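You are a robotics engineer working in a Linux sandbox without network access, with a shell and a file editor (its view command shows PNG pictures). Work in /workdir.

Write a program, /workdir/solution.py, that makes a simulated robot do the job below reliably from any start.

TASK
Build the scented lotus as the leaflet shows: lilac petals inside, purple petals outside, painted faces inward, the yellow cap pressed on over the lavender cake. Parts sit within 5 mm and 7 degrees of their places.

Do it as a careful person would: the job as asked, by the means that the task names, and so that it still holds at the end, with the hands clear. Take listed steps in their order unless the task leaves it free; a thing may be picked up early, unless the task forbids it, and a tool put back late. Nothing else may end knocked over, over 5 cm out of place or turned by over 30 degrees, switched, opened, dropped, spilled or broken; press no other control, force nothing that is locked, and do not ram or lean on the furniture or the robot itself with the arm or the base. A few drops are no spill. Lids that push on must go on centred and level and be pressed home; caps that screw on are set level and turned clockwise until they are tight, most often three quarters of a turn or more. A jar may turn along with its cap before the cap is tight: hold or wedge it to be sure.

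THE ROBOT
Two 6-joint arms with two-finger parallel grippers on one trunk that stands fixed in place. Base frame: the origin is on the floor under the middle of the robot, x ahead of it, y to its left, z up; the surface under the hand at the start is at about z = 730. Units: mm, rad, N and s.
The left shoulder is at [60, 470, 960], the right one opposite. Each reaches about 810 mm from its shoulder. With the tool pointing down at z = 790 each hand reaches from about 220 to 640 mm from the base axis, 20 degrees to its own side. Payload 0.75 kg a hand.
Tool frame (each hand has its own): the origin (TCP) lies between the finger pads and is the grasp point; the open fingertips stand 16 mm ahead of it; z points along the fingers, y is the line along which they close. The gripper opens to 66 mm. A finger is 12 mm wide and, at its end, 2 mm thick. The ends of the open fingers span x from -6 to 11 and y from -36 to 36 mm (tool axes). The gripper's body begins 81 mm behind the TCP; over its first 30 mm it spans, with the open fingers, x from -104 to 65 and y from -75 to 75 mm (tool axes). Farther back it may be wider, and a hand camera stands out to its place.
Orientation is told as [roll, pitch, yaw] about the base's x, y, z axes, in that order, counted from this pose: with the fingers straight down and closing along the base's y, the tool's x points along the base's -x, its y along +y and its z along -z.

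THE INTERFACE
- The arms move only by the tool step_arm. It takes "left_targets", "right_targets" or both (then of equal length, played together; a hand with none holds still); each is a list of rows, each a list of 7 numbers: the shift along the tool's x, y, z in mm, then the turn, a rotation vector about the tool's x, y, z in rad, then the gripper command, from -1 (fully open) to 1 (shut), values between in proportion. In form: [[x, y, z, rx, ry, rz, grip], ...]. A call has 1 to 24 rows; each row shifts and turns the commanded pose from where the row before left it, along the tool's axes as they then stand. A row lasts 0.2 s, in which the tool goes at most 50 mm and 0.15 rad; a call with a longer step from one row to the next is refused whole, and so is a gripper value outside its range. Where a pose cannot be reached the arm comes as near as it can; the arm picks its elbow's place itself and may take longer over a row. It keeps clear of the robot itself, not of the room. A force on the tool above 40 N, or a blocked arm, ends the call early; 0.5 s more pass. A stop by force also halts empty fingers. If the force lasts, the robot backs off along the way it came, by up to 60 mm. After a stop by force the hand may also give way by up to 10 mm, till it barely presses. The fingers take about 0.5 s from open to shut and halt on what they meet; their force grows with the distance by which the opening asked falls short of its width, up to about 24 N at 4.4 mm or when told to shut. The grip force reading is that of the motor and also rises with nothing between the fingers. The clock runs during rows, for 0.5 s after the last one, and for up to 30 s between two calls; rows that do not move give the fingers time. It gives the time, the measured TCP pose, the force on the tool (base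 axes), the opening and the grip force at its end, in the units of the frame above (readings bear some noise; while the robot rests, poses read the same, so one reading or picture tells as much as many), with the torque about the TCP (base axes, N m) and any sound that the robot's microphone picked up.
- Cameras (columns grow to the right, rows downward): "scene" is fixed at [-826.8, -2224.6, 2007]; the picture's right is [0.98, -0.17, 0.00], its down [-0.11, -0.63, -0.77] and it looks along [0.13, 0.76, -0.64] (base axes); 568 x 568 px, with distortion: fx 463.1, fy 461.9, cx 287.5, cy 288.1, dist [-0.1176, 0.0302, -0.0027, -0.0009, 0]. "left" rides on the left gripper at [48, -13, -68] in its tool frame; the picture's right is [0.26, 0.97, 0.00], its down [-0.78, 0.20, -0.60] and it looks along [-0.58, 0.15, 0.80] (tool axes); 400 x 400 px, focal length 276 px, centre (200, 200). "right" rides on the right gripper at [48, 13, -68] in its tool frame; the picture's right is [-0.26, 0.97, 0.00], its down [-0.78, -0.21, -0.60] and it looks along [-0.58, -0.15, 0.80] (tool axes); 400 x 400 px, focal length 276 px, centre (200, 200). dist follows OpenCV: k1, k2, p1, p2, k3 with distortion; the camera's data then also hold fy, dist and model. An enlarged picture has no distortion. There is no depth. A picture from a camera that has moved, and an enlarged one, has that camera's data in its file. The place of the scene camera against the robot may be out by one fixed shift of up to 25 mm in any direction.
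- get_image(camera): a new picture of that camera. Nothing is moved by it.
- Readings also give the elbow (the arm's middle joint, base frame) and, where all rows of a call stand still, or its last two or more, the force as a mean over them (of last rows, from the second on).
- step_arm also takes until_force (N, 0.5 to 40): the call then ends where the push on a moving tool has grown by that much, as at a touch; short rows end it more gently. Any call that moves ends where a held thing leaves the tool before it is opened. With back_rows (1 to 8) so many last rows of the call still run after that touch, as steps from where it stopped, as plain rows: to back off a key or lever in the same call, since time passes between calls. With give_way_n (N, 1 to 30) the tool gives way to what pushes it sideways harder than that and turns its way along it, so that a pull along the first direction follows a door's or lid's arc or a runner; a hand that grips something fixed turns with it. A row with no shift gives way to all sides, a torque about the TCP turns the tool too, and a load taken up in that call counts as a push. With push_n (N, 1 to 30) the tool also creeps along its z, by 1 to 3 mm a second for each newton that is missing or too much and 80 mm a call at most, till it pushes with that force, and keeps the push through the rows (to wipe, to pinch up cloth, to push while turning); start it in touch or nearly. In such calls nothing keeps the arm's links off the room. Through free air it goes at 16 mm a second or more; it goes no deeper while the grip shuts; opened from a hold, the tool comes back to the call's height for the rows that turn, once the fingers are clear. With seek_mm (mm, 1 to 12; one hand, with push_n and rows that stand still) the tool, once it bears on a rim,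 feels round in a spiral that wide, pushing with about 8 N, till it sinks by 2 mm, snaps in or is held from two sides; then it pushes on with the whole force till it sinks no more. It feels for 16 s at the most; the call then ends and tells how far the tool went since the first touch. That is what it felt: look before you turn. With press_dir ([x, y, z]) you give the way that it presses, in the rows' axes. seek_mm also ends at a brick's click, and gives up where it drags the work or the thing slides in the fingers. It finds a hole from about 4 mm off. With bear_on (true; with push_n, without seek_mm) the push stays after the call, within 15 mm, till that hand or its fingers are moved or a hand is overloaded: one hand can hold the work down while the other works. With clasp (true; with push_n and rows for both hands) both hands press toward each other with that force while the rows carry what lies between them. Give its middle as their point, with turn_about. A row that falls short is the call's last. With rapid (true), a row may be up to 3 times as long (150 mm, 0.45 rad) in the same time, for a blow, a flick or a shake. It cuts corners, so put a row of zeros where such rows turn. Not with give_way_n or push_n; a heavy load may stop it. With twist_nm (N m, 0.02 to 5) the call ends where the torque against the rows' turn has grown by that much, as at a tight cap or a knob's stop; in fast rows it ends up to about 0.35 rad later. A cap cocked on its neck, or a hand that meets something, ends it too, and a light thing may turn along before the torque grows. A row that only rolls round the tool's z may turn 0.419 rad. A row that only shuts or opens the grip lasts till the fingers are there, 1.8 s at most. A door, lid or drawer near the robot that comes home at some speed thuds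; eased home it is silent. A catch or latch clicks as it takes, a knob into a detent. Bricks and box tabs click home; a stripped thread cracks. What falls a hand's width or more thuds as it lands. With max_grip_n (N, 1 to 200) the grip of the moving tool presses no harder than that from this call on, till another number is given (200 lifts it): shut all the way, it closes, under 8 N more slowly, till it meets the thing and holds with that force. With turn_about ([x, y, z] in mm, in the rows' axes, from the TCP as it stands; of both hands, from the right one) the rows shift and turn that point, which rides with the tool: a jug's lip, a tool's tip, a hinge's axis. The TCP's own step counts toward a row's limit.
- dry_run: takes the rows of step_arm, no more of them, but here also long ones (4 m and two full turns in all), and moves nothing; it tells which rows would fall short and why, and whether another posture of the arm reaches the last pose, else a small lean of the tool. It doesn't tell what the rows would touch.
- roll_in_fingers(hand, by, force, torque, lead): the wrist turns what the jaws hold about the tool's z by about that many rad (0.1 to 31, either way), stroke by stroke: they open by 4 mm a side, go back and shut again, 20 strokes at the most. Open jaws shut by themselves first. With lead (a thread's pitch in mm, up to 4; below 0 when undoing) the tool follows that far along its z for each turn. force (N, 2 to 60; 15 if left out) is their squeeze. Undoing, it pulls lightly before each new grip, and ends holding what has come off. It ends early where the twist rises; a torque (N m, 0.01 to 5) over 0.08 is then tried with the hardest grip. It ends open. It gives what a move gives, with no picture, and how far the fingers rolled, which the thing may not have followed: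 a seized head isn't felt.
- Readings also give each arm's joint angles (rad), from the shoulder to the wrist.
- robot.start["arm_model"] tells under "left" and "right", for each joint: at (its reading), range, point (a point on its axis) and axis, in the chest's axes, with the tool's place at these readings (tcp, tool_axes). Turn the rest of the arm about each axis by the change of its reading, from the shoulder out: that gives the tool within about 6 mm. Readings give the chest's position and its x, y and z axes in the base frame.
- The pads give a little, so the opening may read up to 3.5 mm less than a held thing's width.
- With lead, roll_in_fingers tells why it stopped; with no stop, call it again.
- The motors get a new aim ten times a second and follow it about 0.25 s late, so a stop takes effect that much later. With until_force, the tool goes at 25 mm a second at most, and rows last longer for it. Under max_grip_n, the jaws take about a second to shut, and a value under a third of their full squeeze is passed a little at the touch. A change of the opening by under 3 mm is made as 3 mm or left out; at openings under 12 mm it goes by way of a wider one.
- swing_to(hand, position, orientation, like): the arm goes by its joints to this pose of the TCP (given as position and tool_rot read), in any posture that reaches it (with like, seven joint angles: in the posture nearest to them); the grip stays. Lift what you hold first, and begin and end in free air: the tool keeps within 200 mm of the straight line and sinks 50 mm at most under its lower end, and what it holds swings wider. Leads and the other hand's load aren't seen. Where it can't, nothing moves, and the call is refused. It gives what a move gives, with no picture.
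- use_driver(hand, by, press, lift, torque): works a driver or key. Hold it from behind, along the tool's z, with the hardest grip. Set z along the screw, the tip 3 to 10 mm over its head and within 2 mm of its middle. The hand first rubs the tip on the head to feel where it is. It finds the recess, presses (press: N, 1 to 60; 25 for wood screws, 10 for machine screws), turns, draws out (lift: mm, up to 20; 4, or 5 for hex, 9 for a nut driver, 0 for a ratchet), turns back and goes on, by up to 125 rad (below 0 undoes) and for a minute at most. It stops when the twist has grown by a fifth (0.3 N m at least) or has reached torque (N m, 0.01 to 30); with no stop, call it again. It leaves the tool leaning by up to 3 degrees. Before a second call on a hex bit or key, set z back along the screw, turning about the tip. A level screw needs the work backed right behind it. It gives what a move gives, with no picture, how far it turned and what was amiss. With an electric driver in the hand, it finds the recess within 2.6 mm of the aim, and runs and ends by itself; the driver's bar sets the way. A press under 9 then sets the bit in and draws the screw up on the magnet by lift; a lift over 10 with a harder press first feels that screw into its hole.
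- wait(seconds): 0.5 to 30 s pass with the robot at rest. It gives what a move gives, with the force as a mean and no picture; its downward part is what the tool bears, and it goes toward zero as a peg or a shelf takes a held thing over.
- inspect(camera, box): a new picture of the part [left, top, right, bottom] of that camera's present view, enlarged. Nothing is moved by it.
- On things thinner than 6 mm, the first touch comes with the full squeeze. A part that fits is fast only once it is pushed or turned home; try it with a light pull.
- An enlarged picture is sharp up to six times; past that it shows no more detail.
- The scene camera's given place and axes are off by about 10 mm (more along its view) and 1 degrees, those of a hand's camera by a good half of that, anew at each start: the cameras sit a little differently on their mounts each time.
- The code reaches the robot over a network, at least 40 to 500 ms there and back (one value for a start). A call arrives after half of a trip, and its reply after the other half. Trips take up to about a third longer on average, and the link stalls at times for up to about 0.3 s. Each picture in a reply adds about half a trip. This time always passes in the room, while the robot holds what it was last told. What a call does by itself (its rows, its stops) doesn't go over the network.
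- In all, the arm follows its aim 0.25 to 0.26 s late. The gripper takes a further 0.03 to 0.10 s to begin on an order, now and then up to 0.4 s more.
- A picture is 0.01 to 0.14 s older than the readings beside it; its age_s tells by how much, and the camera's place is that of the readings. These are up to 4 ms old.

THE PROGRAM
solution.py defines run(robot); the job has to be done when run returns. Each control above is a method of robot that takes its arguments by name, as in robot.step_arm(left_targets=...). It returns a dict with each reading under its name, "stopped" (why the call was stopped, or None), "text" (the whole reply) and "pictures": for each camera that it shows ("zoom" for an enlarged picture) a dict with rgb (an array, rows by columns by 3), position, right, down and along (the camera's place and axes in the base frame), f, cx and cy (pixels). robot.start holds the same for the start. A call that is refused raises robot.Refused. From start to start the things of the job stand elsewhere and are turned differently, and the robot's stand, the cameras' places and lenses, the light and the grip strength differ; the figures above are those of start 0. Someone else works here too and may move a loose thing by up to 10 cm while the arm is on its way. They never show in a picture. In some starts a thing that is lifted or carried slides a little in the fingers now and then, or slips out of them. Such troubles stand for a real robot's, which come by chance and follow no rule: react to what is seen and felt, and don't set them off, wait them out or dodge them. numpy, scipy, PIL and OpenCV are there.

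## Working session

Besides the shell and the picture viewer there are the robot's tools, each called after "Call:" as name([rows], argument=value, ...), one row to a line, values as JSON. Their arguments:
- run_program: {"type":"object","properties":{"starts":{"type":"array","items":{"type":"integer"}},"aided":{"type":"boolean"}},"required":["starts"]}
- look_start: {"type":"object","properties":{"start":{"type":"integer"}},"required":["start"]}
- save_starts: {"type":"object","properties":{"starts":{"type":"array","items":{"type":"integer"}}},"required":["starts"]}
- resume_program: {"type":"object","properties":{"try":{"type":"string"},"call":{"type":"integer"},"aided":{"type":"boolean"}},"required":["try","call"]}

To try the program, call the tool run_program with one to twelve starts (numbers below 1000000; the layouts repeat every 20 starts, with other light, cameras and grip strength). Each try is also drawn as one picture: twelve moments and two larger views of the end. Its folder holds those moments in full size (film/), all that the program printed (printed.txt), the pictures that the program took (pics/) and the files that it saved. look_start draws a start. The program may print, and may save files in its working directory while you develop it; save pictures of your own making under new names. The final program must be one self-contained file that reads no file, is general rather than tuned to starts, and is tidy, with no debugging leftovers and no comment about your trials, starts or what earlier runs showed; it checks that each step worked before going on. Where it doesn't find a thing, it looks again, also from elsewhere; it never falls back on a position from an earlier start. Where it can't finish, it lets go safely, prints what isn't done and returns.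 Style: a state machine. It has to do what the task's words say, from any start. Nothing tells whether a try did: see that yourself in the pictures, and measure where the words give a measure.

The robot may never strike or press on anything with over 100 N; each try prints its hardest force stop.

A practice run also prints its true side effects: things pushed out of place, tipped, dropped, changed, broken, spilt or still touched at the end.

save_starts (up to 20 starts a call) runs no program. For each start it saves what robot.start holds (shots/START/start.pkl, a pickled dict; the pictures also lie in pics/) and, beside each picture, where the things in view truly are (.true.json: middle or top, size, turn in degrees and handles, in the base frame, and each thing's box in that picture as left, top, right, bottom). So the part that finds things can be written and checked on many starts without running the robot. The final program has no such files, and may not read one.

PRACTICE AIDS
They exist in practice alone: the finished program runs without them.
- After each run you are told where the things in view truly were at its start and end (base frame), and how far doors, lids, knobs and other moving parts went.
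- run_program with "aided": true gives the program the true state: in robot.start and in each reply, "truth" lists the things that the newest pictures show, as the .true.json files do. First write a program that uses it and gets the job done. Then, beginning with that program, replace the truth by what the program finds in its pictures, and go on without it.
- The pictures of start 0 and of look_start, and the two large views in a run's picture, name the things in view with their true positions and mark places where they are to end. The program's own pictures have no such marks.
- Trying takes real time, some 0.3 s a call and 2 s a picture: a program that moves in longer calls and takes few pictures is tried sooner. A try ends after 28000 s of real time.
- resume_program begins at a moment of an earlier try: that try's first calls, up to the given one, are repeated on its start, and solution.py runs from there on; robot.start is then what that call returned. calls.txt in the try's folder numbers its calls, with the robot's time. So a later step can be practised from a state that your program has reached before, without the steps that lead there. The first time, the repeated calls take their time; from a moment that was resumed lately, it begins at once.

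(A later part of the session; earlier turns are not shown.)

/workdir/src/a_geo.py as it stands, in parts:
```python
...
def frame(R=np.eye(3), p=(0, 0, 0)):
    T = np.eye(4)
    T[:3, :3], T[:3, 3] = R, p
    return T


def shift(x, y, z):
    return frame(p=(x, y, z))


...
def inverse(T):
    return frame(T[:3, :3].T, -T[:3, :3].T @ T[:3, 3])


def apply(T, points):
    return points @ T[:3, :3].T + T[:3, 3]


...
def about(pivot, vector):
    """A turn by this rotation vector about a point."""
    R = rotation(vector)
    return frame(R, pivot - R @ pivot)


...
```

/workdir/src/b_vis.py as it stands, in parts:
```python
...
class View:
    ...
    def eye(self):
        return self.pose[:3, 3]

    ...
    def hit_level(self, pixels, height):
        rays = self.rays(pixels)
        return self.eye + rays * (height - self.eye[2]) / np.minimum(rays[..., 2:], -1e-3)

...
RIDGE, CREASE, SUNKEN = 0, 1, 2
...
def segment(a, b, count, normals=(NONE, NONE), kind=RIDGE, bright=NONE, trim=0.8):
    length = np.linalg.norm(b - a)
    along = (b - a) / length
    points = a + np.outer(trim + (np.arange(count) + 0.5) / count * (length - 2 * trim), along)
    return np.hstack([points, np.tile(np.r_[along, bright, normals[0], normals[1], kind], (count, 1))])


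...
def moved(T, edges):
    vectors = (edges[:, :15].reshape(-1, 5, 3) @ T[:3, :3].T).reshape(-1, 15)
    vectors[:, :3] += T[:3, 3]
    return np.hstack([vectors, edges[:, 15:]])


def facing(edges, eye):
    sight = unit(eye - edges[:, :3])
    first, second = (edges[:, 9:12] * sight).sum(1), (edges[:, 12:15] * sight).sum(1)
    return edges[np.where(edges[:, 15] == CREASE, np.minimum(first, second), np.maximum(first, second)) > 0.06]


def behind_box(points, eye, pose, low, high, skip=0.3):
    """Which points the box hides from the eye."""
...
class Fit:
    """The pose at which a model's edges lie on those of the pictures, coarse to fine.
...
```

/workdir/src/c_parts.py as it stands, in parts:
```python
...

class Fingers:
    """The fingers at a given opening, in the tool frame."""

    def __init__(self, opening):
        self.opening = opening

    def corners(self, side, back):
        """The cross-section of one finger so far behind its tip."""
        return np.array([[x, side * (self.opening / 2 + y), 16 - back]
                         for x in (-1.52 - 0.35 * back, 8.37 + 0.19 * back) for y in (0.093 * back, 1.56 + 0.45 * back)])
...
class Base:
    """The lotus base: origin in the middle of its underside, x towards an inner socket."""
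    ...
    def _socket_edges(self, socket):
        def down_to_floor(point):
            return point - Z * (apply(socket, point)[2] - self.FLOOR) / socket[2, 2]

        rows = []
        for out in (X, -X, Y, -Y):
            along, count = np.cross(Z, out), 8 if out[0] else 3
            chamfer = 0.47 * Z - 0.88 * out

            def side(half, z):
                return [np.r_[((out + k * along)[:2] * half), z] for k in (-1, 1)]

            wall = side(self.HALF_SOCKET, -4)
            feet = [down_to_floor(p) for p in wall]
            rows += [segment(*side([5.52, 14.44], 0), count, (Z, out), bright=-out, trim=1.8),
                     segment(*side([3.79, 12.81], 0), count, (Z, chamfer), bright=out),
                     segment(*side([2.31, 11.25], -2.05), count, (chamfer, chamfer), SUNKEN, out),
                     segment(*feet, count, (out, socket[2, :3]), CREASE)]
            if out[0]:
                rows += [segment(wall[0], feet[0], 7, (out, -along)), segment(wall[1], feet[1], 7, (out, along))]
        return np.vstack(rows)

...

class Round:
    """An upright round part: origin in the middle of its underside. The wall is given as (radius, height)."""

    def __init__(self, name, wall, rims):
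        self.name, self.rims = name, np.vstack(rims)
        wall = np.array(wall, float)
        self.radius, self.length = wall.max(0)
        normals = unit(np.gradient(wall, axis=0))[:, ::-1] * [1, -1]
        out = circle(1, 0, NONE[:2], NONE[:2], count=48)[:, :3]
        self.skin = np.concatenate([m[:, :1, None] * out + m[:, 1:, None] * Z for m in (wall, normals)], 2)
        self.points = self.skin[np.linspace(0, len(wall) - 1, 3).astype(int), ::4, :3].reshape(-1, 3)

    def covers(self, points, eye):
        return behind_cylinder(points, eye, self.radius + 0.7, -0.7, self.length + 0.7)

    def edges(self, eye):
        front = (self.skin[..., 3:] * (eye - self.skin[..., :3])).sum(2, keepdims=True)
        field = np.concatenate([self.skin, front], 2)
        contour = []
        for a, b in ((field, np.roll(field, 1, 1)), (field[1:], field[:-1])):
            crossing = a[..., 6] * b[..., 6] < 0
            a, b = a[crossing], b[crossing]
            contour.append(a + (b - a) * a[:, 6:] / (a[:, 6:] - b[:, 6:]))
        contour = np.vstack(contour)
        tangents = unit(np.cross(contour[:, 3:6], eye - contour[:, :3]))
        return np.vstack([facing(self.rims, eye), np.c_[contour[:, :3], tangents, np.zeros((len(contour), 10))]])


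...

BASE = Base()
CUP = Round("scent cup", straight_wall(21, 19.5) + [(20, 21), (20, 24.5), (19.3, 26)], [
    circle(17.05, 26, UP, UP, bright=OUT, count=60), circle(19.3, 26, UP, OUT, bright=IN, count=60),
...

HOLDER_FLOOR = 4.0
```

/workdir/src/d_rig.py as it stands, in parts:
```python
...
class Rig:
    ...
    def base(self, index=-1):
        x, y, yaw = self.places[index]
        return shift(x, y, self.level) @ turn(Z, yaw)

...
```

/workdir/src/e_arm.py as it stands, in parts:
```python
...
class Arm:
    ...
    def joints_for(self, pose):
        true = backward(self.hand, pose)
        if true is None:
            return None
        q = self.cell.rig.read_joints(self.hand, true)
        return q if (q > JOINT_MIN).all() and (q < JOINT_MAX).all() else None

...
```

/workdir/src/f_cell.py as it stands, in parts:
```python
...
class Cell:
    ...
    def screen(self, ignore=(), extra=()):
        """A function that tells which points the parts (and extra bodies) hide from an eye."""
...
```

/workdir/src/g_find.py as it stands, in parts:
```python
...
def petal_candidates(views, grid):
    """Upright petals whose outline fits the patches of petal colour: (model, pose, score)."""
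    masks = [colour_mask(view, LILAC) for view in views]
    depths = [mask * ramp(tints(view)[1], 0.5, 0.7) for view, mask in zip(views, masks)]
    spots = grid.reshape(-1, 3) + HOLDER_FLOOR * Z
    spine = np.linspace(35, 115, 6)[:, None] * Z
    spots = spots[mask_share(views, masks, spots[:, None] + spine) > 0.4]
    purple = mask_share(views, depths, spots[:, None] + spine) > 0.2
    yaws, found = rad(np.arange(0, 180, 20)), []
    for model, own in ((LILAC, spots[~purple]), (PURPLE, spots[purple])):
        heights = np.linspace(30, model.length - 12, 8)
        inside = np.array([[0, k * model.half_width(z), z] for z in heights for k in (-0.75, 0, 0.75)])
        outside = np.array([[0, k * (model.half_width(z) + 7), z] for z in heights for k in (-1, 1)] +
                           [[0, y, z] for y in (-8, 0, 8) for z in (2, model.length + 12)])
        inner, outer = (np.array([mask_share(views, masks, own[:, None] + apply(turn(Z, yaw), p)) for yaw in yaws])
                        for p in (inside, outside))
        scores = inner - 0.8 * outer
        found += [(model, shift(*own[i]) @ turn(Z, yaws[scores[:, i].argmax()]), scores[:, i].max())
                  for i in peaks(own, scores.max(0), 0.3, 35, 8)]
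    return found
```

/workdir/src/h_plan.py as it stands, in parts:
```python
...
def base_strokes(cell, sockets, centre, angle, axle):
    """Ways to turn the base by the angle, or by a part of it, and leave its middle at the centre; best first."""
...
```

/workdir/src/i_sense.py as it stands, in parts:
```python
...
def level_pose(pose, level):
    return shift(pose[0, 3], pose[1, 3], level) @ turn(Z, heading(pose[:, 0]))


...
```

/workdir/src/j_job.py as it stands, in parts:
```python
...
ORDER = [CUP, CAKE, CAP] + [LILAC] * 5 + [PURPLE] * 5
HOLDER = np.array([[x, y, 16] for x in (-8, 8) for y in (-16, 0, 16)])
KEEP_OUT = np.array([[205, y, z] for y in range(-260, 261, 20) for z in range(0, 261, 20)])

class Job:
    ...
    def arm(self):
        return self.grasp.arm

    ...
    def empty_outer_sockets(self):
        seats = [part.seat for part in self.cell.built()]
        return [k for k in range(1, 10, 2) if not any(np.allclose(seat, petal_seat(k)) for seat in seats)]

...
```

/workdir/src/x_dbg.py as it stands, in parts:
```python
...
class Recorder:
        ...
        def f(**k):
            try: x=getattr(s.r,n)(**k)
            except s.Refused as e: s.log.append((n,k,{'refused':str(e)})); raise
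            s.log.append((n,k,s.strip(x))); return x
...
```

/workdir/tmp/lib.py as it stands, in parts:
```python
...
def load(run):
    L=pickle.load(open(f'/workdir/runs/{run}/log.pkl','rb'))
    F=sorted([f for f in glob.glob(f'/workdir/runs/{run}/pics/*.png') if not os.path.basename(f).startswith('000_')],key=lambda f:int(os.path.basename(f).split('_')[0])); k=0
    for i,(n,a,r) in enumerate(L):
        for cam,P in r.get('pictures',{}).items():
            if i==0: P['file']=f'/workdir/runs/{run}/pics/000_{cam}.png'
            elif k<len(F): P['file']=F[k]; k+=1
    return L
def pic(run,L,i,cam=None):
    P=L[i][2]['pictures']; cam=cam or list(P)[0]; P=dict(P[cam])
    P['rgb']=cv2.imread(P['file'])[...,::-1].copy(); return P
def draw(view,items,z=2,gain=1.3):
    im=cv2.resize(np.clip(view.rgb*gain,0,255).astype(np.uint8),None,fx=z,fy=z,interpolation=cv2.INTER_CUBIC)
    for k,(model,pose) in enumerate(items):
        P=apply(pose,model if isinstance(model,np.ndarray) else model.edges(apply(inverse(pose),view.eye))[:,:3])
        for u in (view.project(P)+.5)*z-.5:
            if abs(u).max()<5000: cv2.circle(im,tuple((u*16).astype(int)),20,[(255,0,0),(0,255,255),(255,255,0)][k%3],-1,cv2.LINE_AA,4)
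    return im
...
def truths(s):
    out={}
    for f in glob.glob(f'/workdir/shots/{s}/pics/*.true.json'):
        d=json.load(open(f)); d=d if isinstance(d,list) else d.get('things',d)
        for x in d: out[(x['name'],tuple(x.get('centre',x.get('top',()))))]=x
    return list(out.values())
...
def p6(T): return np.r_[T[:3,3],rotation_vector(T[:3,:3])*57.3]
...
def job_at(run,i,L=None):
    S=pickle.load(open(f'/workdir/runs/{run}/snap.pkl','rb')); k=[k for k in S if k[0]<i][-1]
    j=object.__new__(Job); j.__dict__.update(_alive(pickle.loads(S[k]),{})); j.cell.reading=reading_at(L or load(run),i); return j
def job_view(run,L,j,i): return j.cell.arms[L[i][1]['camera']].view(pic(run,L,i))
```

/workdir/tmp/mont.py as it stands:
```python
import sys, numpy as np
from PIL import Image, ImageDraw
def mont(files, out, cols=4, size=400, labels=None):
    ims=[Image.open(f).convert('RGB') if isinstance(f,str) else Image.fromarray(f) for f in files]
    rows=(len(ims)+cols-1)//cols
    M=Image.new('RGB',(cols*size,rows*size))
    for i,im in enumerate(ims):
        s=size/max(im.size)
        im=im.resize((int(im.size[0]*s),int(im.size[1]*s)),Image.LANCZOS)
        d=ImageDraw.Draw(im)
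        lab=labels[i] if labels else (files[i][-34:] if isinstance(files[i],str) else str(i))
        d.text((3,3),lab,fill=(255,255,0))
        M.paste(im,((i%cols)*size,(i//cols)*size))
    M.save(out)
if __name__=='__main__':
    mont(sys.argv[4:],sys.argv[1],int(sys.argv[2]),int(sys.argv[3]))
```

View /workdir/tmp/m.png

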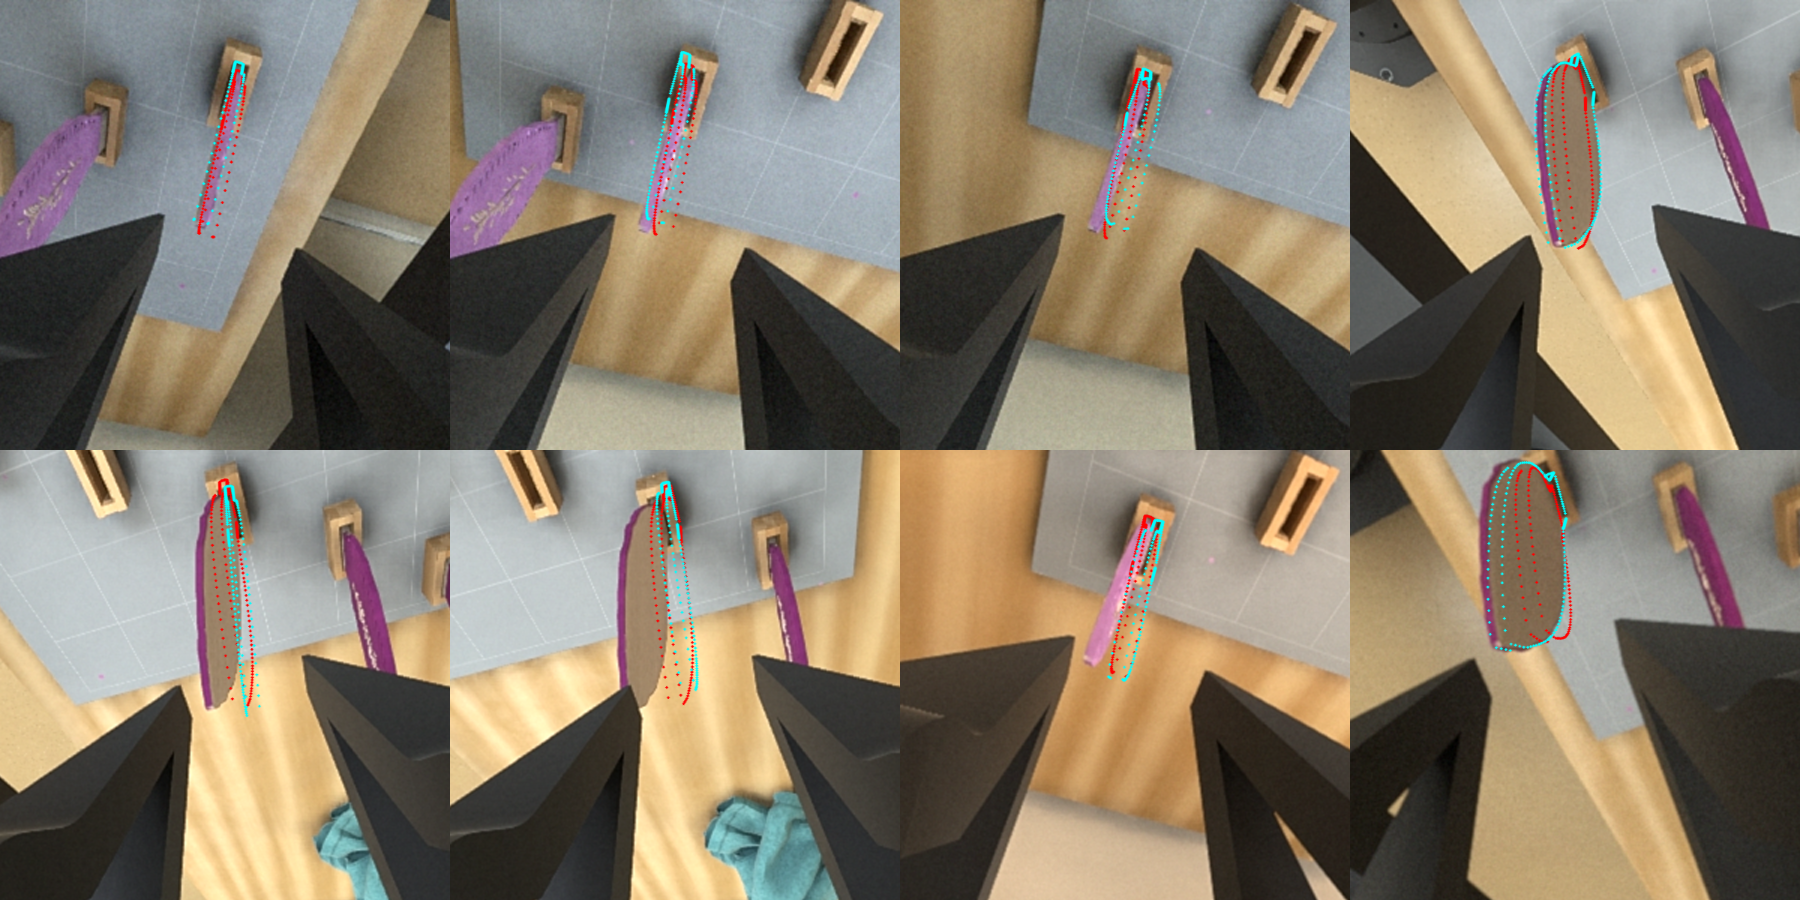

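```bash
cd /workdir && cat > tmp/t.py <<'E'
exec(open('tmp/lib.py').read())
ims=[]
for run,n,box in (('018_start0',261,(275,0,375,100)),('018_start0',224,(275,0,375,100)),('018_start6',266,(275,0,375,100)),('018_start0',404,(40,0,140,100)),('018_start0',364,(40,0,140,100)),('018_start0',224,(50,30,150,130)),('018_start0',404,(230,10,330,110)),('018_start0',108,(160,0,260,100))):
    L=load(run); P=pic(run,L,n)['rgb'][box[1]:box[3],box[0]:box[2]]
    ims.append(cv2.resize(P,(450,450),interpolation=cv2.INTER_CUBIC))
cv2.imwrite('tmp/m.png',np.vstack([np.hstack(ims[:4]),np.hstack(ims[4:])])[...,::-1])
for t in truths(0):
    if 'purple' in t['name'] or 'lilac' in t['name'] or 'board' in t['name']: print(t)
E
python3 tmp/t.py | cut -c1-220 | sort | uniq | head -30
```

```text
{'name': 'grey craft board', 'centre': [430.0, 30.0, 744.0], 'size': [820.0, 340.0, 29.0], 'yaw': -90.0, 'tilt': 0, 'foot_top_z': [730.0, 759.0], 'box': [0, 0, 378, 204]}
{'name': 'lilac petal', 'centre': [308.0, 255.0, 810.0], 'size': [43.0, 4.0, 134.0], 'yaw': -90.0, 'tilt': 2, 'foot_top_z': [743.0, 877.0], 'box': [203, 0, 245, 22]}
{'name': 'lilac petal', 'centre': [368.0, 292.0, 810.0], 'size': [43.0, 4.0, 134.0], 'yaw': -90.0, 'tilt': 2, 'foot_top_z': [743.0, 877.0], 'box': [222, 59, 258, 102]}
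{'name': 'lilac petal', 'centre': [428.0, 329.0, 810.0], 'size': [43.0, 4.0, 134.0], 'yaw': -90.0, 'tilt': 2, 'foot_top_z': [743.0, 877.0], 'box': [236, 110, 268, 160]}
{'name': 'lilac petal', 'centre': [488.0, 366.0, 810.0], 'size': [43.0, 4.0, 134.0], 'yaw': -90.0, 'tilt': 2, 'foot_top_z': [743.0, 877.0], 'box': [247, 153, 276, 205]}
{'name': 'lilac petal', 'centre': [548.0, 403.0, 810.0], 'size': [43.0, 4.0, 134.0], 'yaw': -90.0, 'tilt': 2, 'foot_top_z': [743.0, 877.0], 'box': [256, 194, 283, 240]}
{'name': 'purple petal', 'centre': [301.0, -195.0, 825.0], 'size': [54.0, 4.0, 164.0], 'yaw': -90.0, 'tilt': 3, 'foot_top_z': [743.0, 907.0]}
{'name': 'purple petal', 'centre': [361.0, -232.0, 825.0], 'size': [54.0, 4.0, 164.0], 'yaw': -90.0, 'tilt': 3, 'foot_top_z': [743.0, 907.0]}
{'name': 'purple petal', 'centre': [421.0, -269.0, 825.0], 'size': [54.0, 4.0, 164.0], 'yaw': -90.0, 'tilt': 3, 'foot_top_z': [743.0, 907.0]}
{'name': 'purple petal', 'centre': [481.0, -306.0, 825.0], 'size': [54.0, 4.0, 164.0], 'yaw': -90.0, 'tilt': 3, 'foot_top_z': [743.0, 907.0]}
{'name': 'purple petal', 'centre': [541.0, -343.0, 825.0], 'size': [54.0, 4.0, 164.0], 'yaw': -90.0, 'tilt': 3, 'foot_top_z': [743.0, 907.0]}
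```

View /workdir/tmp/m.png

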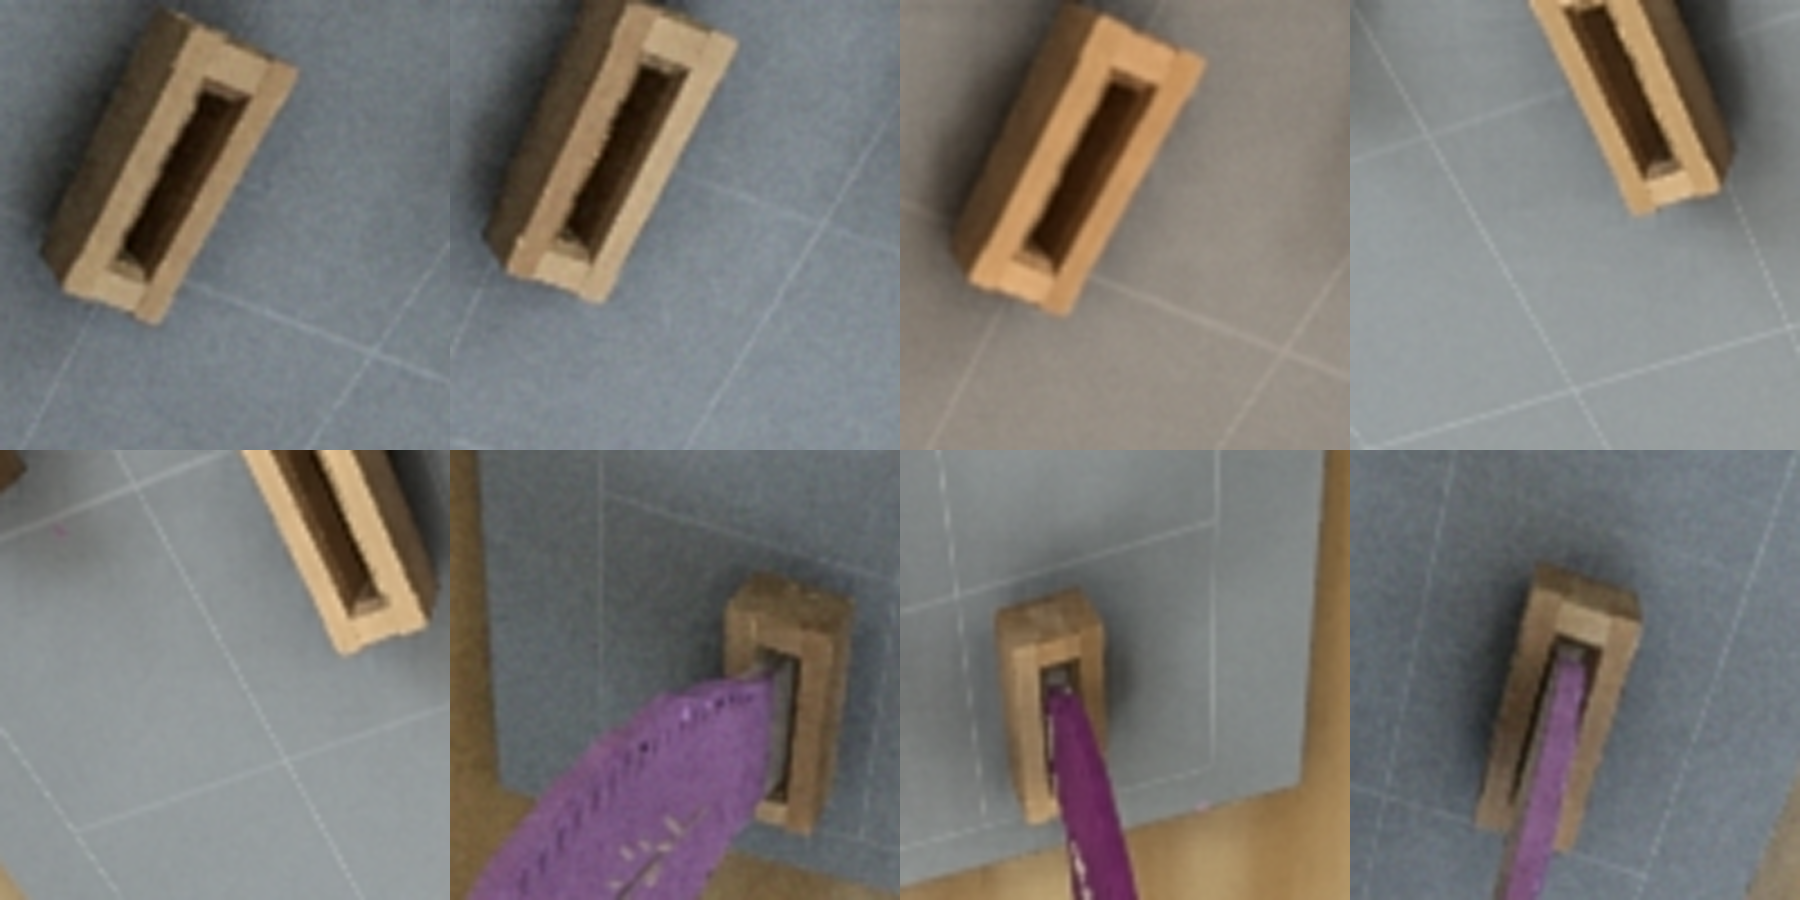

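```bash
cd /workdir && cat > tmp/t.py <<'E'
exec(open('tmp/lib.py').read())
for run,n,o,pts in (('018_start0',261,(275,0),[(193,25),(298,70),(158,325),(65,290),(203,75),(252,95),(147,283),(108,265)]),('018_start6',266,(275,0),[(203,14),(307,57),(162,318),(70,280),(215,65),(260,85),(152,276),(112,258)])):
    L=load(run); j=job_at(run,n,L); v=job_view(run,L,j,n)
    P=v.hit_level(np.array(pts)/4.5-0.5+o,j.cell.rig.level+20)
    print(j.cell.rig.level); print(P-P[:4].mean(0)); print(P[:4].mean(0))
E
python3 tmp/t.py
```

```text
739.6587564073662
[[  8.5  -17.88   0.  ]
 [ -8.21 -17.64   0.  ]
 [ -8.38  17.87   0.  ]
 [  8.08  17.64   0.  ]
 [  3.92 -13.25   0.  ]
 [ -3.95 -13.2    0.  ]
 [ -3.39  12.95   0.  ]
 [  3.65  12.46   0.  ]]
[492.68 363.17 759.66]
741.7100715421504
[[  8.25 -18.06   0.  ]
 [ -8.24 -18.19   0.  ]
 [ -8.28  18.32   0.  ]
 [  8.27  17.92   0.  ]
 [  3.29 -13.45   0.  ]
 [ -4.07 -13.33   0.  ]
 [ -3.42  13.42   0.  ]
 [  3.77  13.09   0.  ]]
[581.14 363.91 761.71]
```

```bash
cd /workdir && grep "stroke\|leg\|base now" runs/018_start5/trace.txt | cut -c1-150; cat > tmp/t.py <<'E'
exec(open('tmp/lib.py').read())
run='018_start5'; L=load(run); j=job_at(run,416,L); c=j.cell
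print(p6(c.base),p6(j.home),j.turn_left*57.3,j.empty_outer_sockets())
for s in base_strokes(c,j.empty_outer_sockets(),j.home[:3,3],j.turn_left,j.axle):
    print(s.arm.hand,(c.base@s.grip)[:3,2],round(s.cost,2),[s.arm.joints_for(p@s.grip) for p in (c.base,s.legs[0][-1],s.legs[2][-1],s.legs[3][-1])])
E
python3 tmp/t.py
```

```text
126 stroke left [ 0.4 -0.  -0.9] [-0.9  0.  -0.4] 3.31
134 leg 30.00 [ 5.9  2.8 -0.3  0.  -0.4  0.5] [8.7, -8.7, -6.6] [0.04, -0.12, 0.13]
135 leg 30.00 [-1.8 -2.1  0.3 -0.3 -0.1  0.3] [3.0, -6.7, -5.9] [0.37, -0.05, 0.21]
136 leg 30.00 [-1.4 -0.2 -0.1 -0.1  0.6  0.8] [-9.1, 3.3, 2.7] [0.09, -0.36, 0.32]
137 leg 30.00 [ 2.5  7.6 -0.2  0.6  0.   0.2] [-10.9, 14.3, 5.7] [-0.17, -0.11, 0.04]
140 base now [  1.4   7.6   0.    0.    0.  -71.8]
163 stroke left [ 0.1  0.4 -0.9] [-0.3 -0.9 -0.4] 3.43
171 leg 30.00 [ 7.   3.5  0.7 -0.2 -0.5  0.5] [11.1, -7.6, -6.1] [0.15, 0.15, 0.17]
172 leg 30.00 [-0.1  1.1  0.4 -0.4  0.2  0.5] [3.8, -5.4, -5.7] [0.08, 0.3, 0.1]
173 leg 30.00 [ 0.1 -2.4  0.7 -0.5  0.4  1.1] [-9.7, 3.4, 5.0] [0.06, -0.3, 0.41]
174 leg 30.00 [ 3.4  7.3  0.3  0.5  0.  -0. ] [-11.1, 14.9, 6.4] [-0.09, -0.23, 0.09]
177 base now [   3.8    8.6    0.    -0.    -0.  -144.1]
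199 stroke left [-0.3  0.2 -0.9] [ 0.8 -0.5 -0.4] 3.44
208 leg 30.00 [ 6.2  3.7 -0.   0.1 -0.4  0.5] [9.4, -6.9, -1.7] [0.11, -0.15, 0.13]
209 leg 30.00 [-2.2  0.5 -0.1  0.1  0.4  0.4] [2.2, -5.9, -0.3] [0.42, -0.08, 0.23]
210 leg 30.00 [-0.7 -0.4  0.3 -0.   0.7  0.8] [-10.9, 5.0, 4.5] [0.15, -0.27, 0.34]
211 leg 30.00 [3.5 8.3 0.3 0.5 0.1 0.4] [-11.0, 13.7, 6.0] [0.09, -0.55, 0.35]
214 base now [  4.8   9.5   0.    0.    0.  145.1]
236 stroke left [-0.3 -0.2 -0.9] [ 0.8  0.5 -0.4] 3.45
244 leg 30.00 [ 6.8  2.9  0.3 -0.1 -0.5  0.4] [9.0, -7.6, -7.3] [0.06, -0.03, 0.13]
245 leg 30.00 [-1.  -1.5  0.3 -0.2  0.3  0.6] [2.5, -5.7, -4.8] [0.66, -0.23, 0.33]
246 leg 30.00 [-0.6 -1.1  0.4 -0.3  0.6  1.2] [-10.7, 4.9, 3.7] [0.01, -0.26, 0.49]
247 leg 30.00 [ 3.4  7.6  0.5  0.5 -0.1  0.2] [-11.5, 14.2, 6.3] [-0.09, -0.38, 0.2]
250 base now [ 3.7  8.   0.   0.   0.  72.6]
299 stroke left [-0.3 -0.2 -0.9] [ 0.8  0.5 -0.4] 3.53
308 leg 30.00 [-0.2 -5.4  0.5 -0.2 -0.  -0.4] [9.0, -8.7, -7.7] [-0.02, 0.14, -0.08]
309 leg 30.00 [-1.5  1.9  0.4  0.1 -0.  -0.4] [1.2, -0.7, -9.0] [-0.16, -0.01, -0.07]
310 leg 30.00 [-0.6  0.5 -0.3  0.6 -0.4 -1.1] [-5.5, 10.2, 4.3] [-0.32, 0.02, -0.4]
311 leg 30.00 [-8.6 -8.   0.6 -0.1  0.4 -0.8] [-13.9, 8.7, 5.0] [-0.52, -0.09, -0.25]
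314 base now [ -6.5  -6.6   0.    0.    0.  143.1]
337 stroke left [-0.3  0.2 -0.9] [ 0.8 -0.5 -0.4] 3.63
346 leg 30.00 [-1.  -2.7 -0.7 -0.2 -0.   0.3] [6.3, -6.9, -8.0] [-0.39, 0.17, 0.01]
347 leg 30.00 [-1.9  2.9 -0.6 -0.1 -0.1 -0.3] [1.5, -0.6, -9.7] [-0.2, 0.07, 0.0]
348 leg 30.00 [-0.2  0.8  0.3  0.4  0.3 -0.9] [-3.2, 9.2, 0.3] [-0.37, 0.03, -0.46]
349 leg 30.00 [-9.3 -6.6  0.1 -0.3  0.6 -0.6] [-16.2, 9.9, 3.6] [-0.56, -0.14, -0.29]
352 base now [  -6.5   -3.7    0.    -0.    -0.  -144.9]
375 stroke left [ 0.1  0.4 -0.9] [-0.3 -0.9 -0.4] 3.63
386 leg 30.00 [-0.3 -3.1 -0.3  0.2 -0.2 -0.6] [8.2, -8.1, -9.0] [0.09, 0.05, -0.18]
387 leg 30.00 [-1.6  1.6 -0.9  0.2 -0.1 -0.9] [2.5, -1.0, -11.1] [-0.12, -0.05, -0.11]
388 leg 30.00 [-2.6 -0.9 -0.   0.1  0.2 -1.1] [-5.6, 8.9, 1.5] [-0.46, -0.16, -0.47]
389 leg 30.00 [-9.4 -5.   0.3 -0.3  0.6 -0.3] [-13.8, 8.3, 4.8] [-0.12, -0.12, -0.04]
392 base now [ -9.6  -2.6   0.    0.    0.  -72.1]
415 stroke right [ 0.1  0.4 -0.9] [-0.3 -0.9 -0.4] 3.94
[449.45  71.59 741.27   0.     0.   -72.71] [462.05  75.9  741.27   0.     0.    -0.71] 71.99699377311808 [7]
right [ 0.37 -0.   -0.93] 3.94 [array([ 1.14,  1.16,  0.57, -0.31,  1.25,  1.25]), array([ 1.2 ,  1.06,  0.78, -0.33,  1.18,  1.36]), array([ 0.79,  0.71,  1.47,  0.33,  0.61, -0.64]), array([ 0.83,  0.88,  1.14,  0.26,  0.76, -0.52])]
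right [ 0.53 -0.01 -0.85] 4.11 [array([ 1.19,  1.1 ,  0.75, -0.52,  1.13,  1.42]), array([ 1.26,  1.03,  0.89, -0.54,  1.11,  1.53]), array([ 0.76,  0.66,  1.63,  0.7 ,  0.39, -1.02]), array([ 0.81,  0.81,  1.34,  0.51,  0.5 , -0.76])]
```

```bash
cd /workdir && python3 - <<'E'
s=open('src/c_parts.py').read()
s=s.replace('''class Round:
''','''class Holder:
    """A block on the board with a slot for a petal's foot: origin on the board, the slot along y."""

    HALF, TOP = np.array([8.3, 17.9]), 20.0
    SEAT = shift(0, 0, 4)

    def __init__(self):
        rows = []
        for out in (X, -X, Y, -Y):
            along, count = np.cross(Z, out), 12 if out[0] else 5
            top, feet, mouth = (box_side(out, *level) for level in ((self.HALF, self.TOP), (self.HALF, 0), ([3.7, 13.2], self.TOP)))
            rows += [segment(*top, count, (Z, out)), segment(*feet, count, (out, Z), CREASE), segment(*mouth, count, (Z, Z), bright=out)]
            if out[0]:
                rows += [segment(top[0], feet[0], 6, (out, -along)), segment(top[1], feet[1], 6, (out, along))]
        self.all_edges = np.vstack(rows)
        self.points = np.array([[x, y, z] for x in (-8, 8) for y in (-18, -6, 6, 18) for z in (8, self.TOP)])

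    def covers(self, points, eye):
        return behind_box(points, eye, np.eye(4), np.r_[-self.HALF, 0], np.r_[self.HALF, self.TOP])

    def edges(self, eye):
        return facing(self.all_edges, eye)


class Stand:
    """A petal that leans by a given angle in its holder, in the holder's frame."""

    def __init__(self, petal, lean):
        self.petal, self.seat = petal, about(12 * Z, lean * Y) @ Holder.SEAT

    def edges(self, eye):
        back = inverse(self.seat)
        block, leaf = HOLDER.edges(eye), moved(self.seat, self.petal.edges(apply(back, eye)))
        return np.vstack([block[~self.petal.covers(apply(back, block[:, :3]), apply(back, eye))], leaf[leaf[:, 2] > Holder.TOP]])


class Round:
''')
s=s.replace('''class Fingers:
''','''def box_side(out, half, z):
    """The two ends of a rectangle's side that faces the given way."""
    return [np.r_[(out + k * np.cross(Z, out))[:2] * half, z] for k in (-1, 1)]


class Fingers:
''')
s=s.replace('''
            def side(half, z):
                return [np.r_[((out + k * along)[:2] * half), z] for k in (-1, 1)]

            wall = side(self.HALF_SOCKET, -4)
''','''            wall = box_side(out, self.HALF_SOCKET, -4)
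''').replace('segment(*side(','segment(*box_side(out, ')
s=s.replace("BASE = Base()\n","BASE, HOLDER = Base(), Holder()\n")
s=s[:s.index("\n\n\nHOLDER_FLOOR")]+"\n\n"
open('src/c_parts.py','w').write(s)
s=open('src/g_find.py').read()
s=s.replace("spots = grid.reshape(-1, 3) + HOLDER_FLOOR * Z","spots = grid.reshape(-1, 3) + Holder.SEAT[:3, 3]")
open('src/g_find.py','w').write(s)
s=open('src/j_job.py').read()
s=s.replace("HOLDER = np.array([[x, y, 16] for x in (-8, 8) for y in (-16, 0, 16)])\n","")
open('src/j_job.py','w').write(s)
E
cat > tmp/t.py <<'E'
exec(open('tmp/lib.py').read())
import time
def sight_stand(cell, views, part, holder):
    hidden=cell.screen([part])
    fits=[]
    for x,y,lean in product((0,-8,8,-16,16),(0,-9,9),(-0.04,0.04)):
        stand=Stand(part.model,lean)
        fit=Fit(views,stand,holder@shift(x,y,0),[6,6,2,0.012,0.012,0.08],[3,2,1.5,1],hidden,3)
        fits.append((fit.match,fit,stand,(x,y,lean)))
    fits.sort(key=lambda f:-f[0])
    _,fit,stand,k=fits[0]
    print('   ',[(round(f[0],2),f[3],f[1].pose[:2,3].round().tolist()) for f in fits[:30:4]])
    pose=fit.pose@stand.seat
    fine=Fit(views,part.model,pose,[1,1,1,0.03,0.03,0.02],[2,1.5,1,0.7],cell.screen([part],[(HOLDER,fit.pose)]),3)
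    return fit,fine
ims=[]
for run,ns in (('018_start0',[108,224,261,284,364,404]),('018_start6',[266,296])):
    L=load(run)
    for n in ns:
        j=job_at(run,n,L); v=job_view(run,L,j,n)
        t=time.time(); fit,fine=sight_stand(j.cell,[v],j.part,level_pose(j.part.place,j.cell.rig.level))
        print(run,n,round(fit.match,2),round(fine.match,2),p6(j.part.place),p6(fit.pose),p6(fine.pose),round(time.time()-t,1))
        im=draw(v,[(HOLDER,fit.pose),(j.part.model,fine.pose)],z=2)[:600,100:700]
        ims.append(cv2.resize(im,(450,450)))
cv2.imwrite('tmp/m.png',np.vstack([np.hstack(ims[:4]),np.hstack(ims[4:])])[...,::-1])
E
python3 tmp/t.py
```

```text
    [(np.float64(0.82), (0, 0, 0.04), [311.0, 253.0]), (np.float64(0.67), (8, -9, 0.04), [316.0, 249.0]), (np.float64(0.62), (8, 9, 0.04), [316.0, 262.0]), (np.float64(0.56), (-8, 0, 0.04), [305.0, 257.0]), (np.float64(0.48), (16, 0, 0.04), [322.0, 254.0]), (np.float64(0.43), (-16, 0, 0.04), [298.0, 254.0]), (np.float64(0.39), (-16, 9, 0.04), [298.0, 262.0]), (np.float64(0.36), (-16, -9, -0.04), [298.0, 245.0])]
018_start0 108 0.82 0.84 [309.56 257.5  744.35   1.32   2.33   0.7 ] [311.02 253.01 739.79   0.02   0.45   0.11] [310.68 252.97 743.79   0.07   2.78   0.06] 0.3
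    [(np.float64(0.74), (0, 0, 0.04), [492.0, 363.0]), (np.float64(0.62), (-8, -9, 0.04), [488.0, 360.0]), (np.float64(0.6), (8, 0, -0.04), [501.0, 364.0]), (np.float64(0.58), (8, 9, -0.04), [497.0, 373.0]), (np.float64(0.49), (-8, 9, -0.04), [488.0, 377.0]), (np.float64(0.44), (-16, -9, 0.04), [480.0, 357.0]), (np.float64(0.39), (16, -9, 0.04), [505.0, 357.0]), (np.float64(0.38), (-16, 0, -0.04), [481.0, 365.0])]
018_start0 224 0.74 0.79 [494.77 364.43 740.75   0.07   1.22   0.5 ] [491.75 363.34 739.86  -0.02   1.05   3.81] [491.44 363.47 743.77  -1.27   4.99   0.12] 0.3
    [(np.float64(0.67), (0, 0, 0.04), [553.0, 399.0]), (np.float64(0.63), (-8, 9, 0.04), [549.0, 409.0]), (np.float64(0.59), (-8, -9, 0.04), [549.0, 395.0]), (np.float64(0.56), (0, -9, -0.04), [558.0, 395.0]), (np.float64(0.48), (16, -9, -0.04), [566.0, 394.0]), (np.float64(0.46), (-8, -9, -0.04), [547.0, 395.0]), (np.float64(0.41), (-16, -9, -0.04), [540.0, 395.0]), (np.float64(0.38), (16, -9, 0.04), [567.0, 392.0])]
018_start0 261 0.67 0.7 [555.29 401.79 741.18   0.62   1.36   1.84] [552.72 399.2  739.69  -0.08   0.81   4.66] [552.07 399.12 743.72  -0.18   3.69   4.8 ] 0.3
    [(np.float64(0.75), (-8, -9, -0.04), [306.0, -196.0]), (np.float64(0.71), (0, 0, -0.04), [306.0, -195.0]), (np.float64(0.51), (16, 9, -0.04), [317.0, -193.0]), (np.float64(0.44), (-8, 0, 0.04), [299.0, -192.0]), (np.float64(0.43), (-8, 9, 0.04), [302.0, -188.0]), (np.float64(0.4), (16, 9, 0.04), [319.0, -194.0]), (np.float64(0.37), (-16, 9, -0.04), [282.0, -187.0]), (np.float64(0.32), (-16, -9, -0.04), [282.0, -204.0])]
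018_start0 284 0.75 0.81 [ 302.96 -195.48  744.23    0.7    -2.94  -12.2 ] [ 305.94 -196.3   740.13   -0.53   -3.01   -1.45] [ 306.64 -195.78  743.97   -0.2    -5.72   -1.45] 0.4
    [(np.float64(0.75), (-8, 0, -0.04), [424.0, -271.0]), (np.float64(0.62), (-8, 9, -0.04), [422.0, -266.0]), (np.float64(0.55), (0, -9, 0.04), [425.0, -275.0]), (np.float64(0.53), (0, -9, -0.04), [426.0, -275.0]), (np.float64(0.49), (16, 0, -0.04), [437.0, -271.0]), (np.float64(0.42), (-8, 0, 0.04), [418.0, -270.0]), (np.float64(0.38), (-8, -9, 0.04), [416.0, -274.0]), (np.float64(0.36), (-16, 9, -0.04), [408.0, -262.0])]
018_start0 364 0.75 0.81 [ 425.18 -268.87  743.08    0.66   -1.97   -2.18] [ 424.   -271.33  738.26   -0.28   -2.54   -1.16] [ 425.55 -271.81  742.08   -0.26   -5.67   -1.23] 0.4
    [(np.float64(0.81), (-8, 0, -0.04), [478.0, -308.0]), (np.float64(0.58), (-16, 9, -0.04), [475.0, -303.0]), (np.float64(0.54), (-8, -9, 0.04), [478.0, -313.0]), (np.float64(0.5), (0, 0, -0.04), [483.0, -308.0]), (np.float64(0.46), (0, -9, -0.04), [484.0, -313.0]), (np.float64(0.4), (-16, -9, 0.04), [472.0, -313.0]), (np.float64(0.27), (16, 9, 0.04), [502.0, -296.0]), (np.float64(0.22), (16, -9, 0.04), [500.0, -314.0])]
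018_start0 404 0.81 0.81 [ 485.47 -307.09  743.54    0.41   -2.7    -0.8 ] [ 478.08 -308.21  740.2    -0.27   -3.29   -2.08] [ 478.44 -308.25  744.04    0.29   -6.1    -2.11] 0.4
    [(np.float64(0.74), (0, 0, 0.04), [641.0, 401.0]), (np.float64(0.65), (-8, 0, 0.04), [636.0, 401.0]), (np.float64(0.6), (0, 0, -0.04), [641.0, 401.0]), (np.float64(0.58), (-8, 9, 0.04), [636.0, 409.0]), (np.float64(0.53), (16, 9, 0.04), [653.0, 408.0]), (np.float64(0.47), (-16, -9, 0.04), [629.0, 397.0]), (np.float64(0.42), (-16, 0, 0.04), [629.0, 401.0]), (np.float64(0.35), (-16, -9, -0.04), [629.0, 388.0])]
018_start6 266 0.74 0.69 [641.84 401.66 746.38   0.66   1.12   2.73] [640.86 400.81 742.09   0.01   0.67   0.95] [640.8  400.72 746.1    0.13   3.     1.01] 0.3
    [(np.float64(0.78), (-8, 9, -0.04), [396.0, -195.0]), (np.float64(0.55), (8, 0, 0.04), [403.0, -204.0]), (np.float64(0.46), (-16, 9, 0.04), [386.0, -195.0]), (np.float64(0.44), (-16, 9, -0.04), [388.0, -195.0]), (np.float64(0.4), (16, 9, 0.04), [408.0, -199.0]), (np.float64(0.33), (16, 0, -0.04), [408.0, -206.0]), (np.float64(0.31), (-8, -9, -0.04), [388.0, -213.0]), (np.float64(0.27), (8, -9, -0.04), [398.0, -224.0])]
018_start6 296 0.78 0.79 [ 393.36 -205.17  745.86   -4.02   -0.46   -8.06] [ 396.32 -195.15  742.81   -0.44   -2.76   -0.18] [ 396.87 -195.26  746.66   -0.31   -5.57   -0.31] 0.3
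```

View /workdir/tmp/m.png

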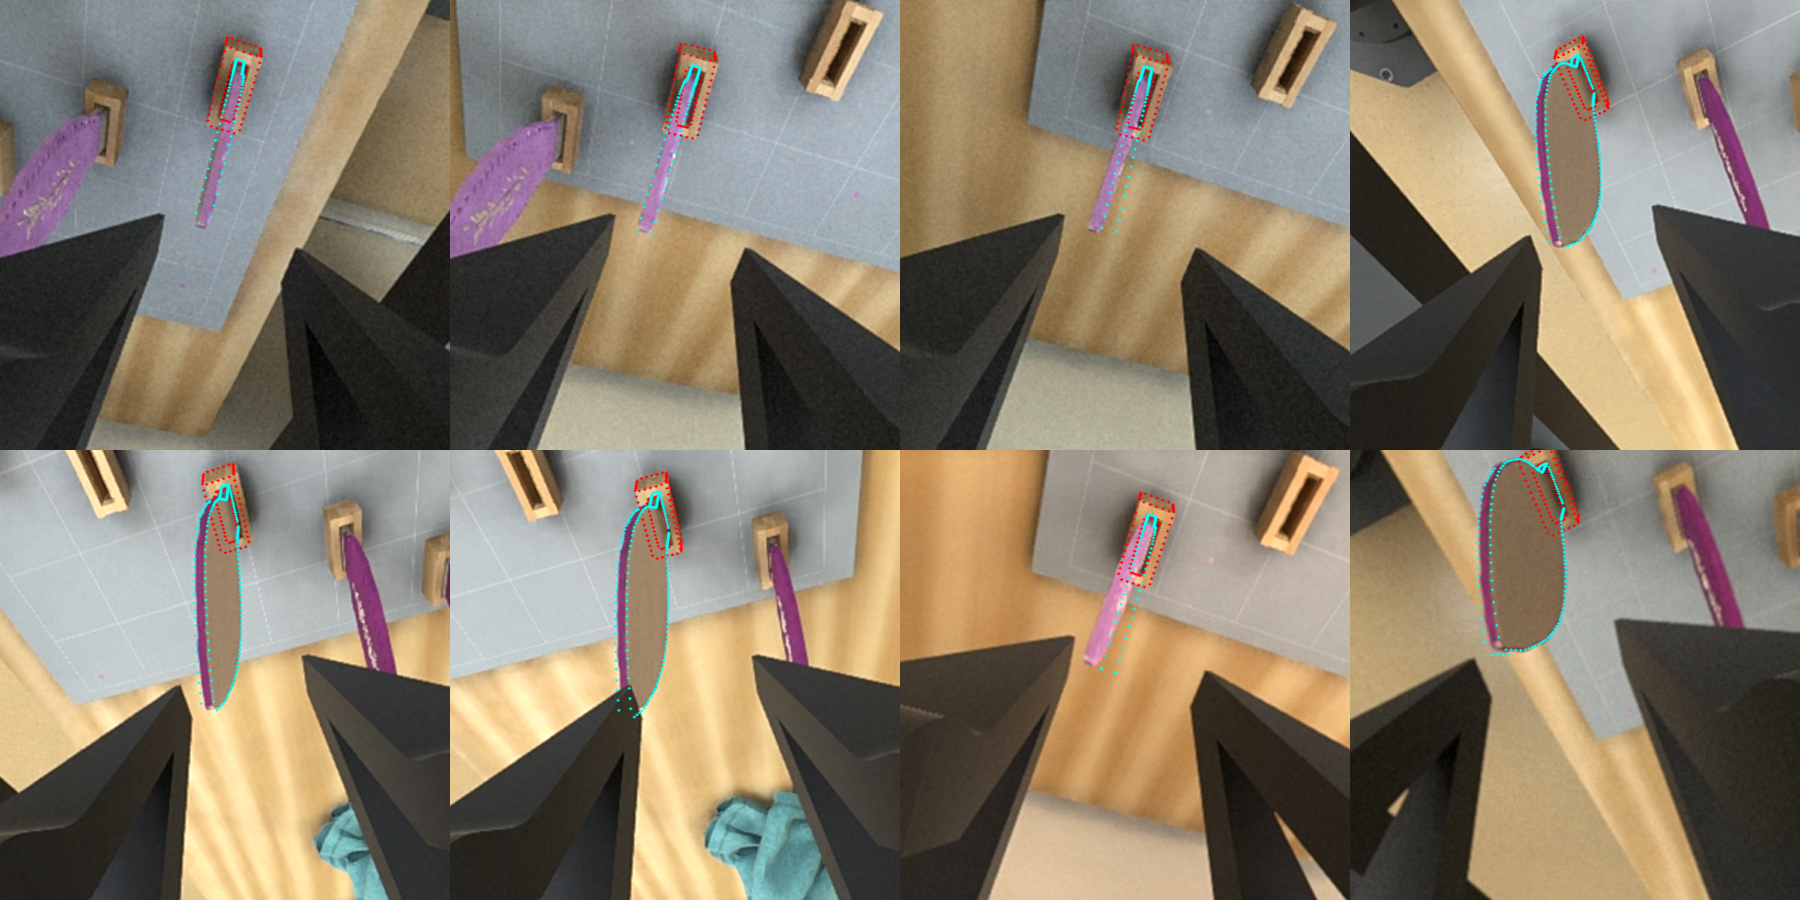

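```bash
cd /workdir && sed -i 's/product((0,-8,8,-16,16),(0,-9,9),(-0.04,0.04))/product((0,-7,7,-14,14),(0,-9,9),(-0.1,-0.05,0,0.05,0.1))/' tmp/t.py && python3 - <<'E'
s=open('/workdir/tmp/t.py').read()
s=s.replace("    print('   ',","    #print('   ',")
s=s.replace("fine=Fit(views,part.model,pose,[1,1,1,0.03,0.03,0.02],[2,1.5,1,0.7],cell.screen([part],[(HOLDER,fit.pose)]),3)","print(k); fine=max((Fit(views,part.model,pose@about(8*Z,a*Y),[1,1,1,0.03,0.02,0.03],[1.5,1,0.7,0.5],cell.screen([part],[(HOLDER,fit.pose)]),3) for a in (0,-.025,.025,-.05,.05)),key=lambda f:f.match)")
open('/workdir/tmp/t.py','w').write(s)
E
python3 tmp/t.py; grep -n "heard\|left the tool" -r runs/01[1-3]_start1/calls.txt | head; head -30 runs/013_start1/calls.txt
```

```text
(0, 0, 0.05)
018_start0 108 0.82 0.82 [309.56 257.5  744.35   1.32   2.33   0.7 ] [311.11 252.99 739.8    0.    -0.06  -0.15] [310.78 253.01 743.81  -0.13   2.79  -0.29] 0.9
(-7, 0, 0.1)
018_start0 224 0.82 0.81 [494.77 364.43 740.75   0.07   1.22   0.5 ] [492.08 363.56 739.79  -0.06  -0.62  -0.9 ] [491.51 363.53 743.78  -0.25   4.99  -1.4 ] 0.9
(-7, 0, 0.1)
018_start0 261 0.81 0.82 [555.29 401.79 741.18   0.62   1.36   1.84] [552.49 399.25 739.77  -0.08  -0.25  -0.81] [551.81 399.34 743.77  -0.68   5.47  -1.16] 0.9
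(0, 0, -0.1)
018_start0 284 0.82 0.77 [ 302.96 -195.48  744.23    0.7    -2.94  -12.2 ] [ 306.38 -195.08  739.63    0.24   -0.24   -1.52] [ 306.86 -195.24  743.45    0.22   -5.92   -1.39] 0.9
(-7, -9, -0.1)
018_start0 364 0.83 0.78 [ 425.18 -268.87  743.08    0.66   -1.97   -2.18] [ 425.4  -270.75  738.6     0.1    -0.18   -1.35] [ 426.07 -271.3   742.36   -0.01   -5.96   -1.35] 1.0
(0, 0, -0.1)
018_start0 404 0.83 0.76 [ 485.47 -307.09  743.54    0.41   -2.7    -0.8 ] [ 477.92 -307.91  739.78    0.38   -0.39   -1.97] [ 478.5  -308.11  743.63    0.63   -6.26   -2.02] 0.9
(0, 0, 0.1)
018_start6 266 0.79 0.67 [641.84 401.66 746.38   0.66   1.12   2.73] [641.02 400.94 741.51  -0.01   0.03  -0.46] [640.01 400.98 745.5    0.22   5.81  -1.24] 0.9
(0, 9, -0.1)
018_start6 296 0.81 0.74 [ 393.36 -205.17  745.86   -4.02   -0.46   -8.06] [ 396.5  -194.89  741.52    0.04   -0.16   -0.19] [ 397.15 -194.88  745.76    0.16   -5.98   -0.19] 0.9
1 0.8 s swing_to
2 1.9 s swing_to
3 5.4 s step_arm
4 5.6 s get_image
5 6.3 s inspect
6 13.3 s step_arm
7 19.0 s step_arm
8 23.7 s step_arm
9 23.9 s get_image
10 24.3 s inspect
11 30.3 s step_arm
12 32.2 s step_arm
13 32.4 s get_image
14 32.8 s inspect
15 38.6 s step_arm
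16 40.9 s step_arm
17 43.9 s step_arm
18 44.2 s get_image
19 44.9 s inspect
20 49.9 s step_arm
21 50.1 s get_image
22 50.5 s inspect
23 55.6 s step_arm
24 55.8 s get_image
25 56.2 s inspect
26 60.5 s step_arm
27 62.8 s step_arm
28 63.1 s get_image
29 66.9 s step_arm
30 67.1 s get_image
```

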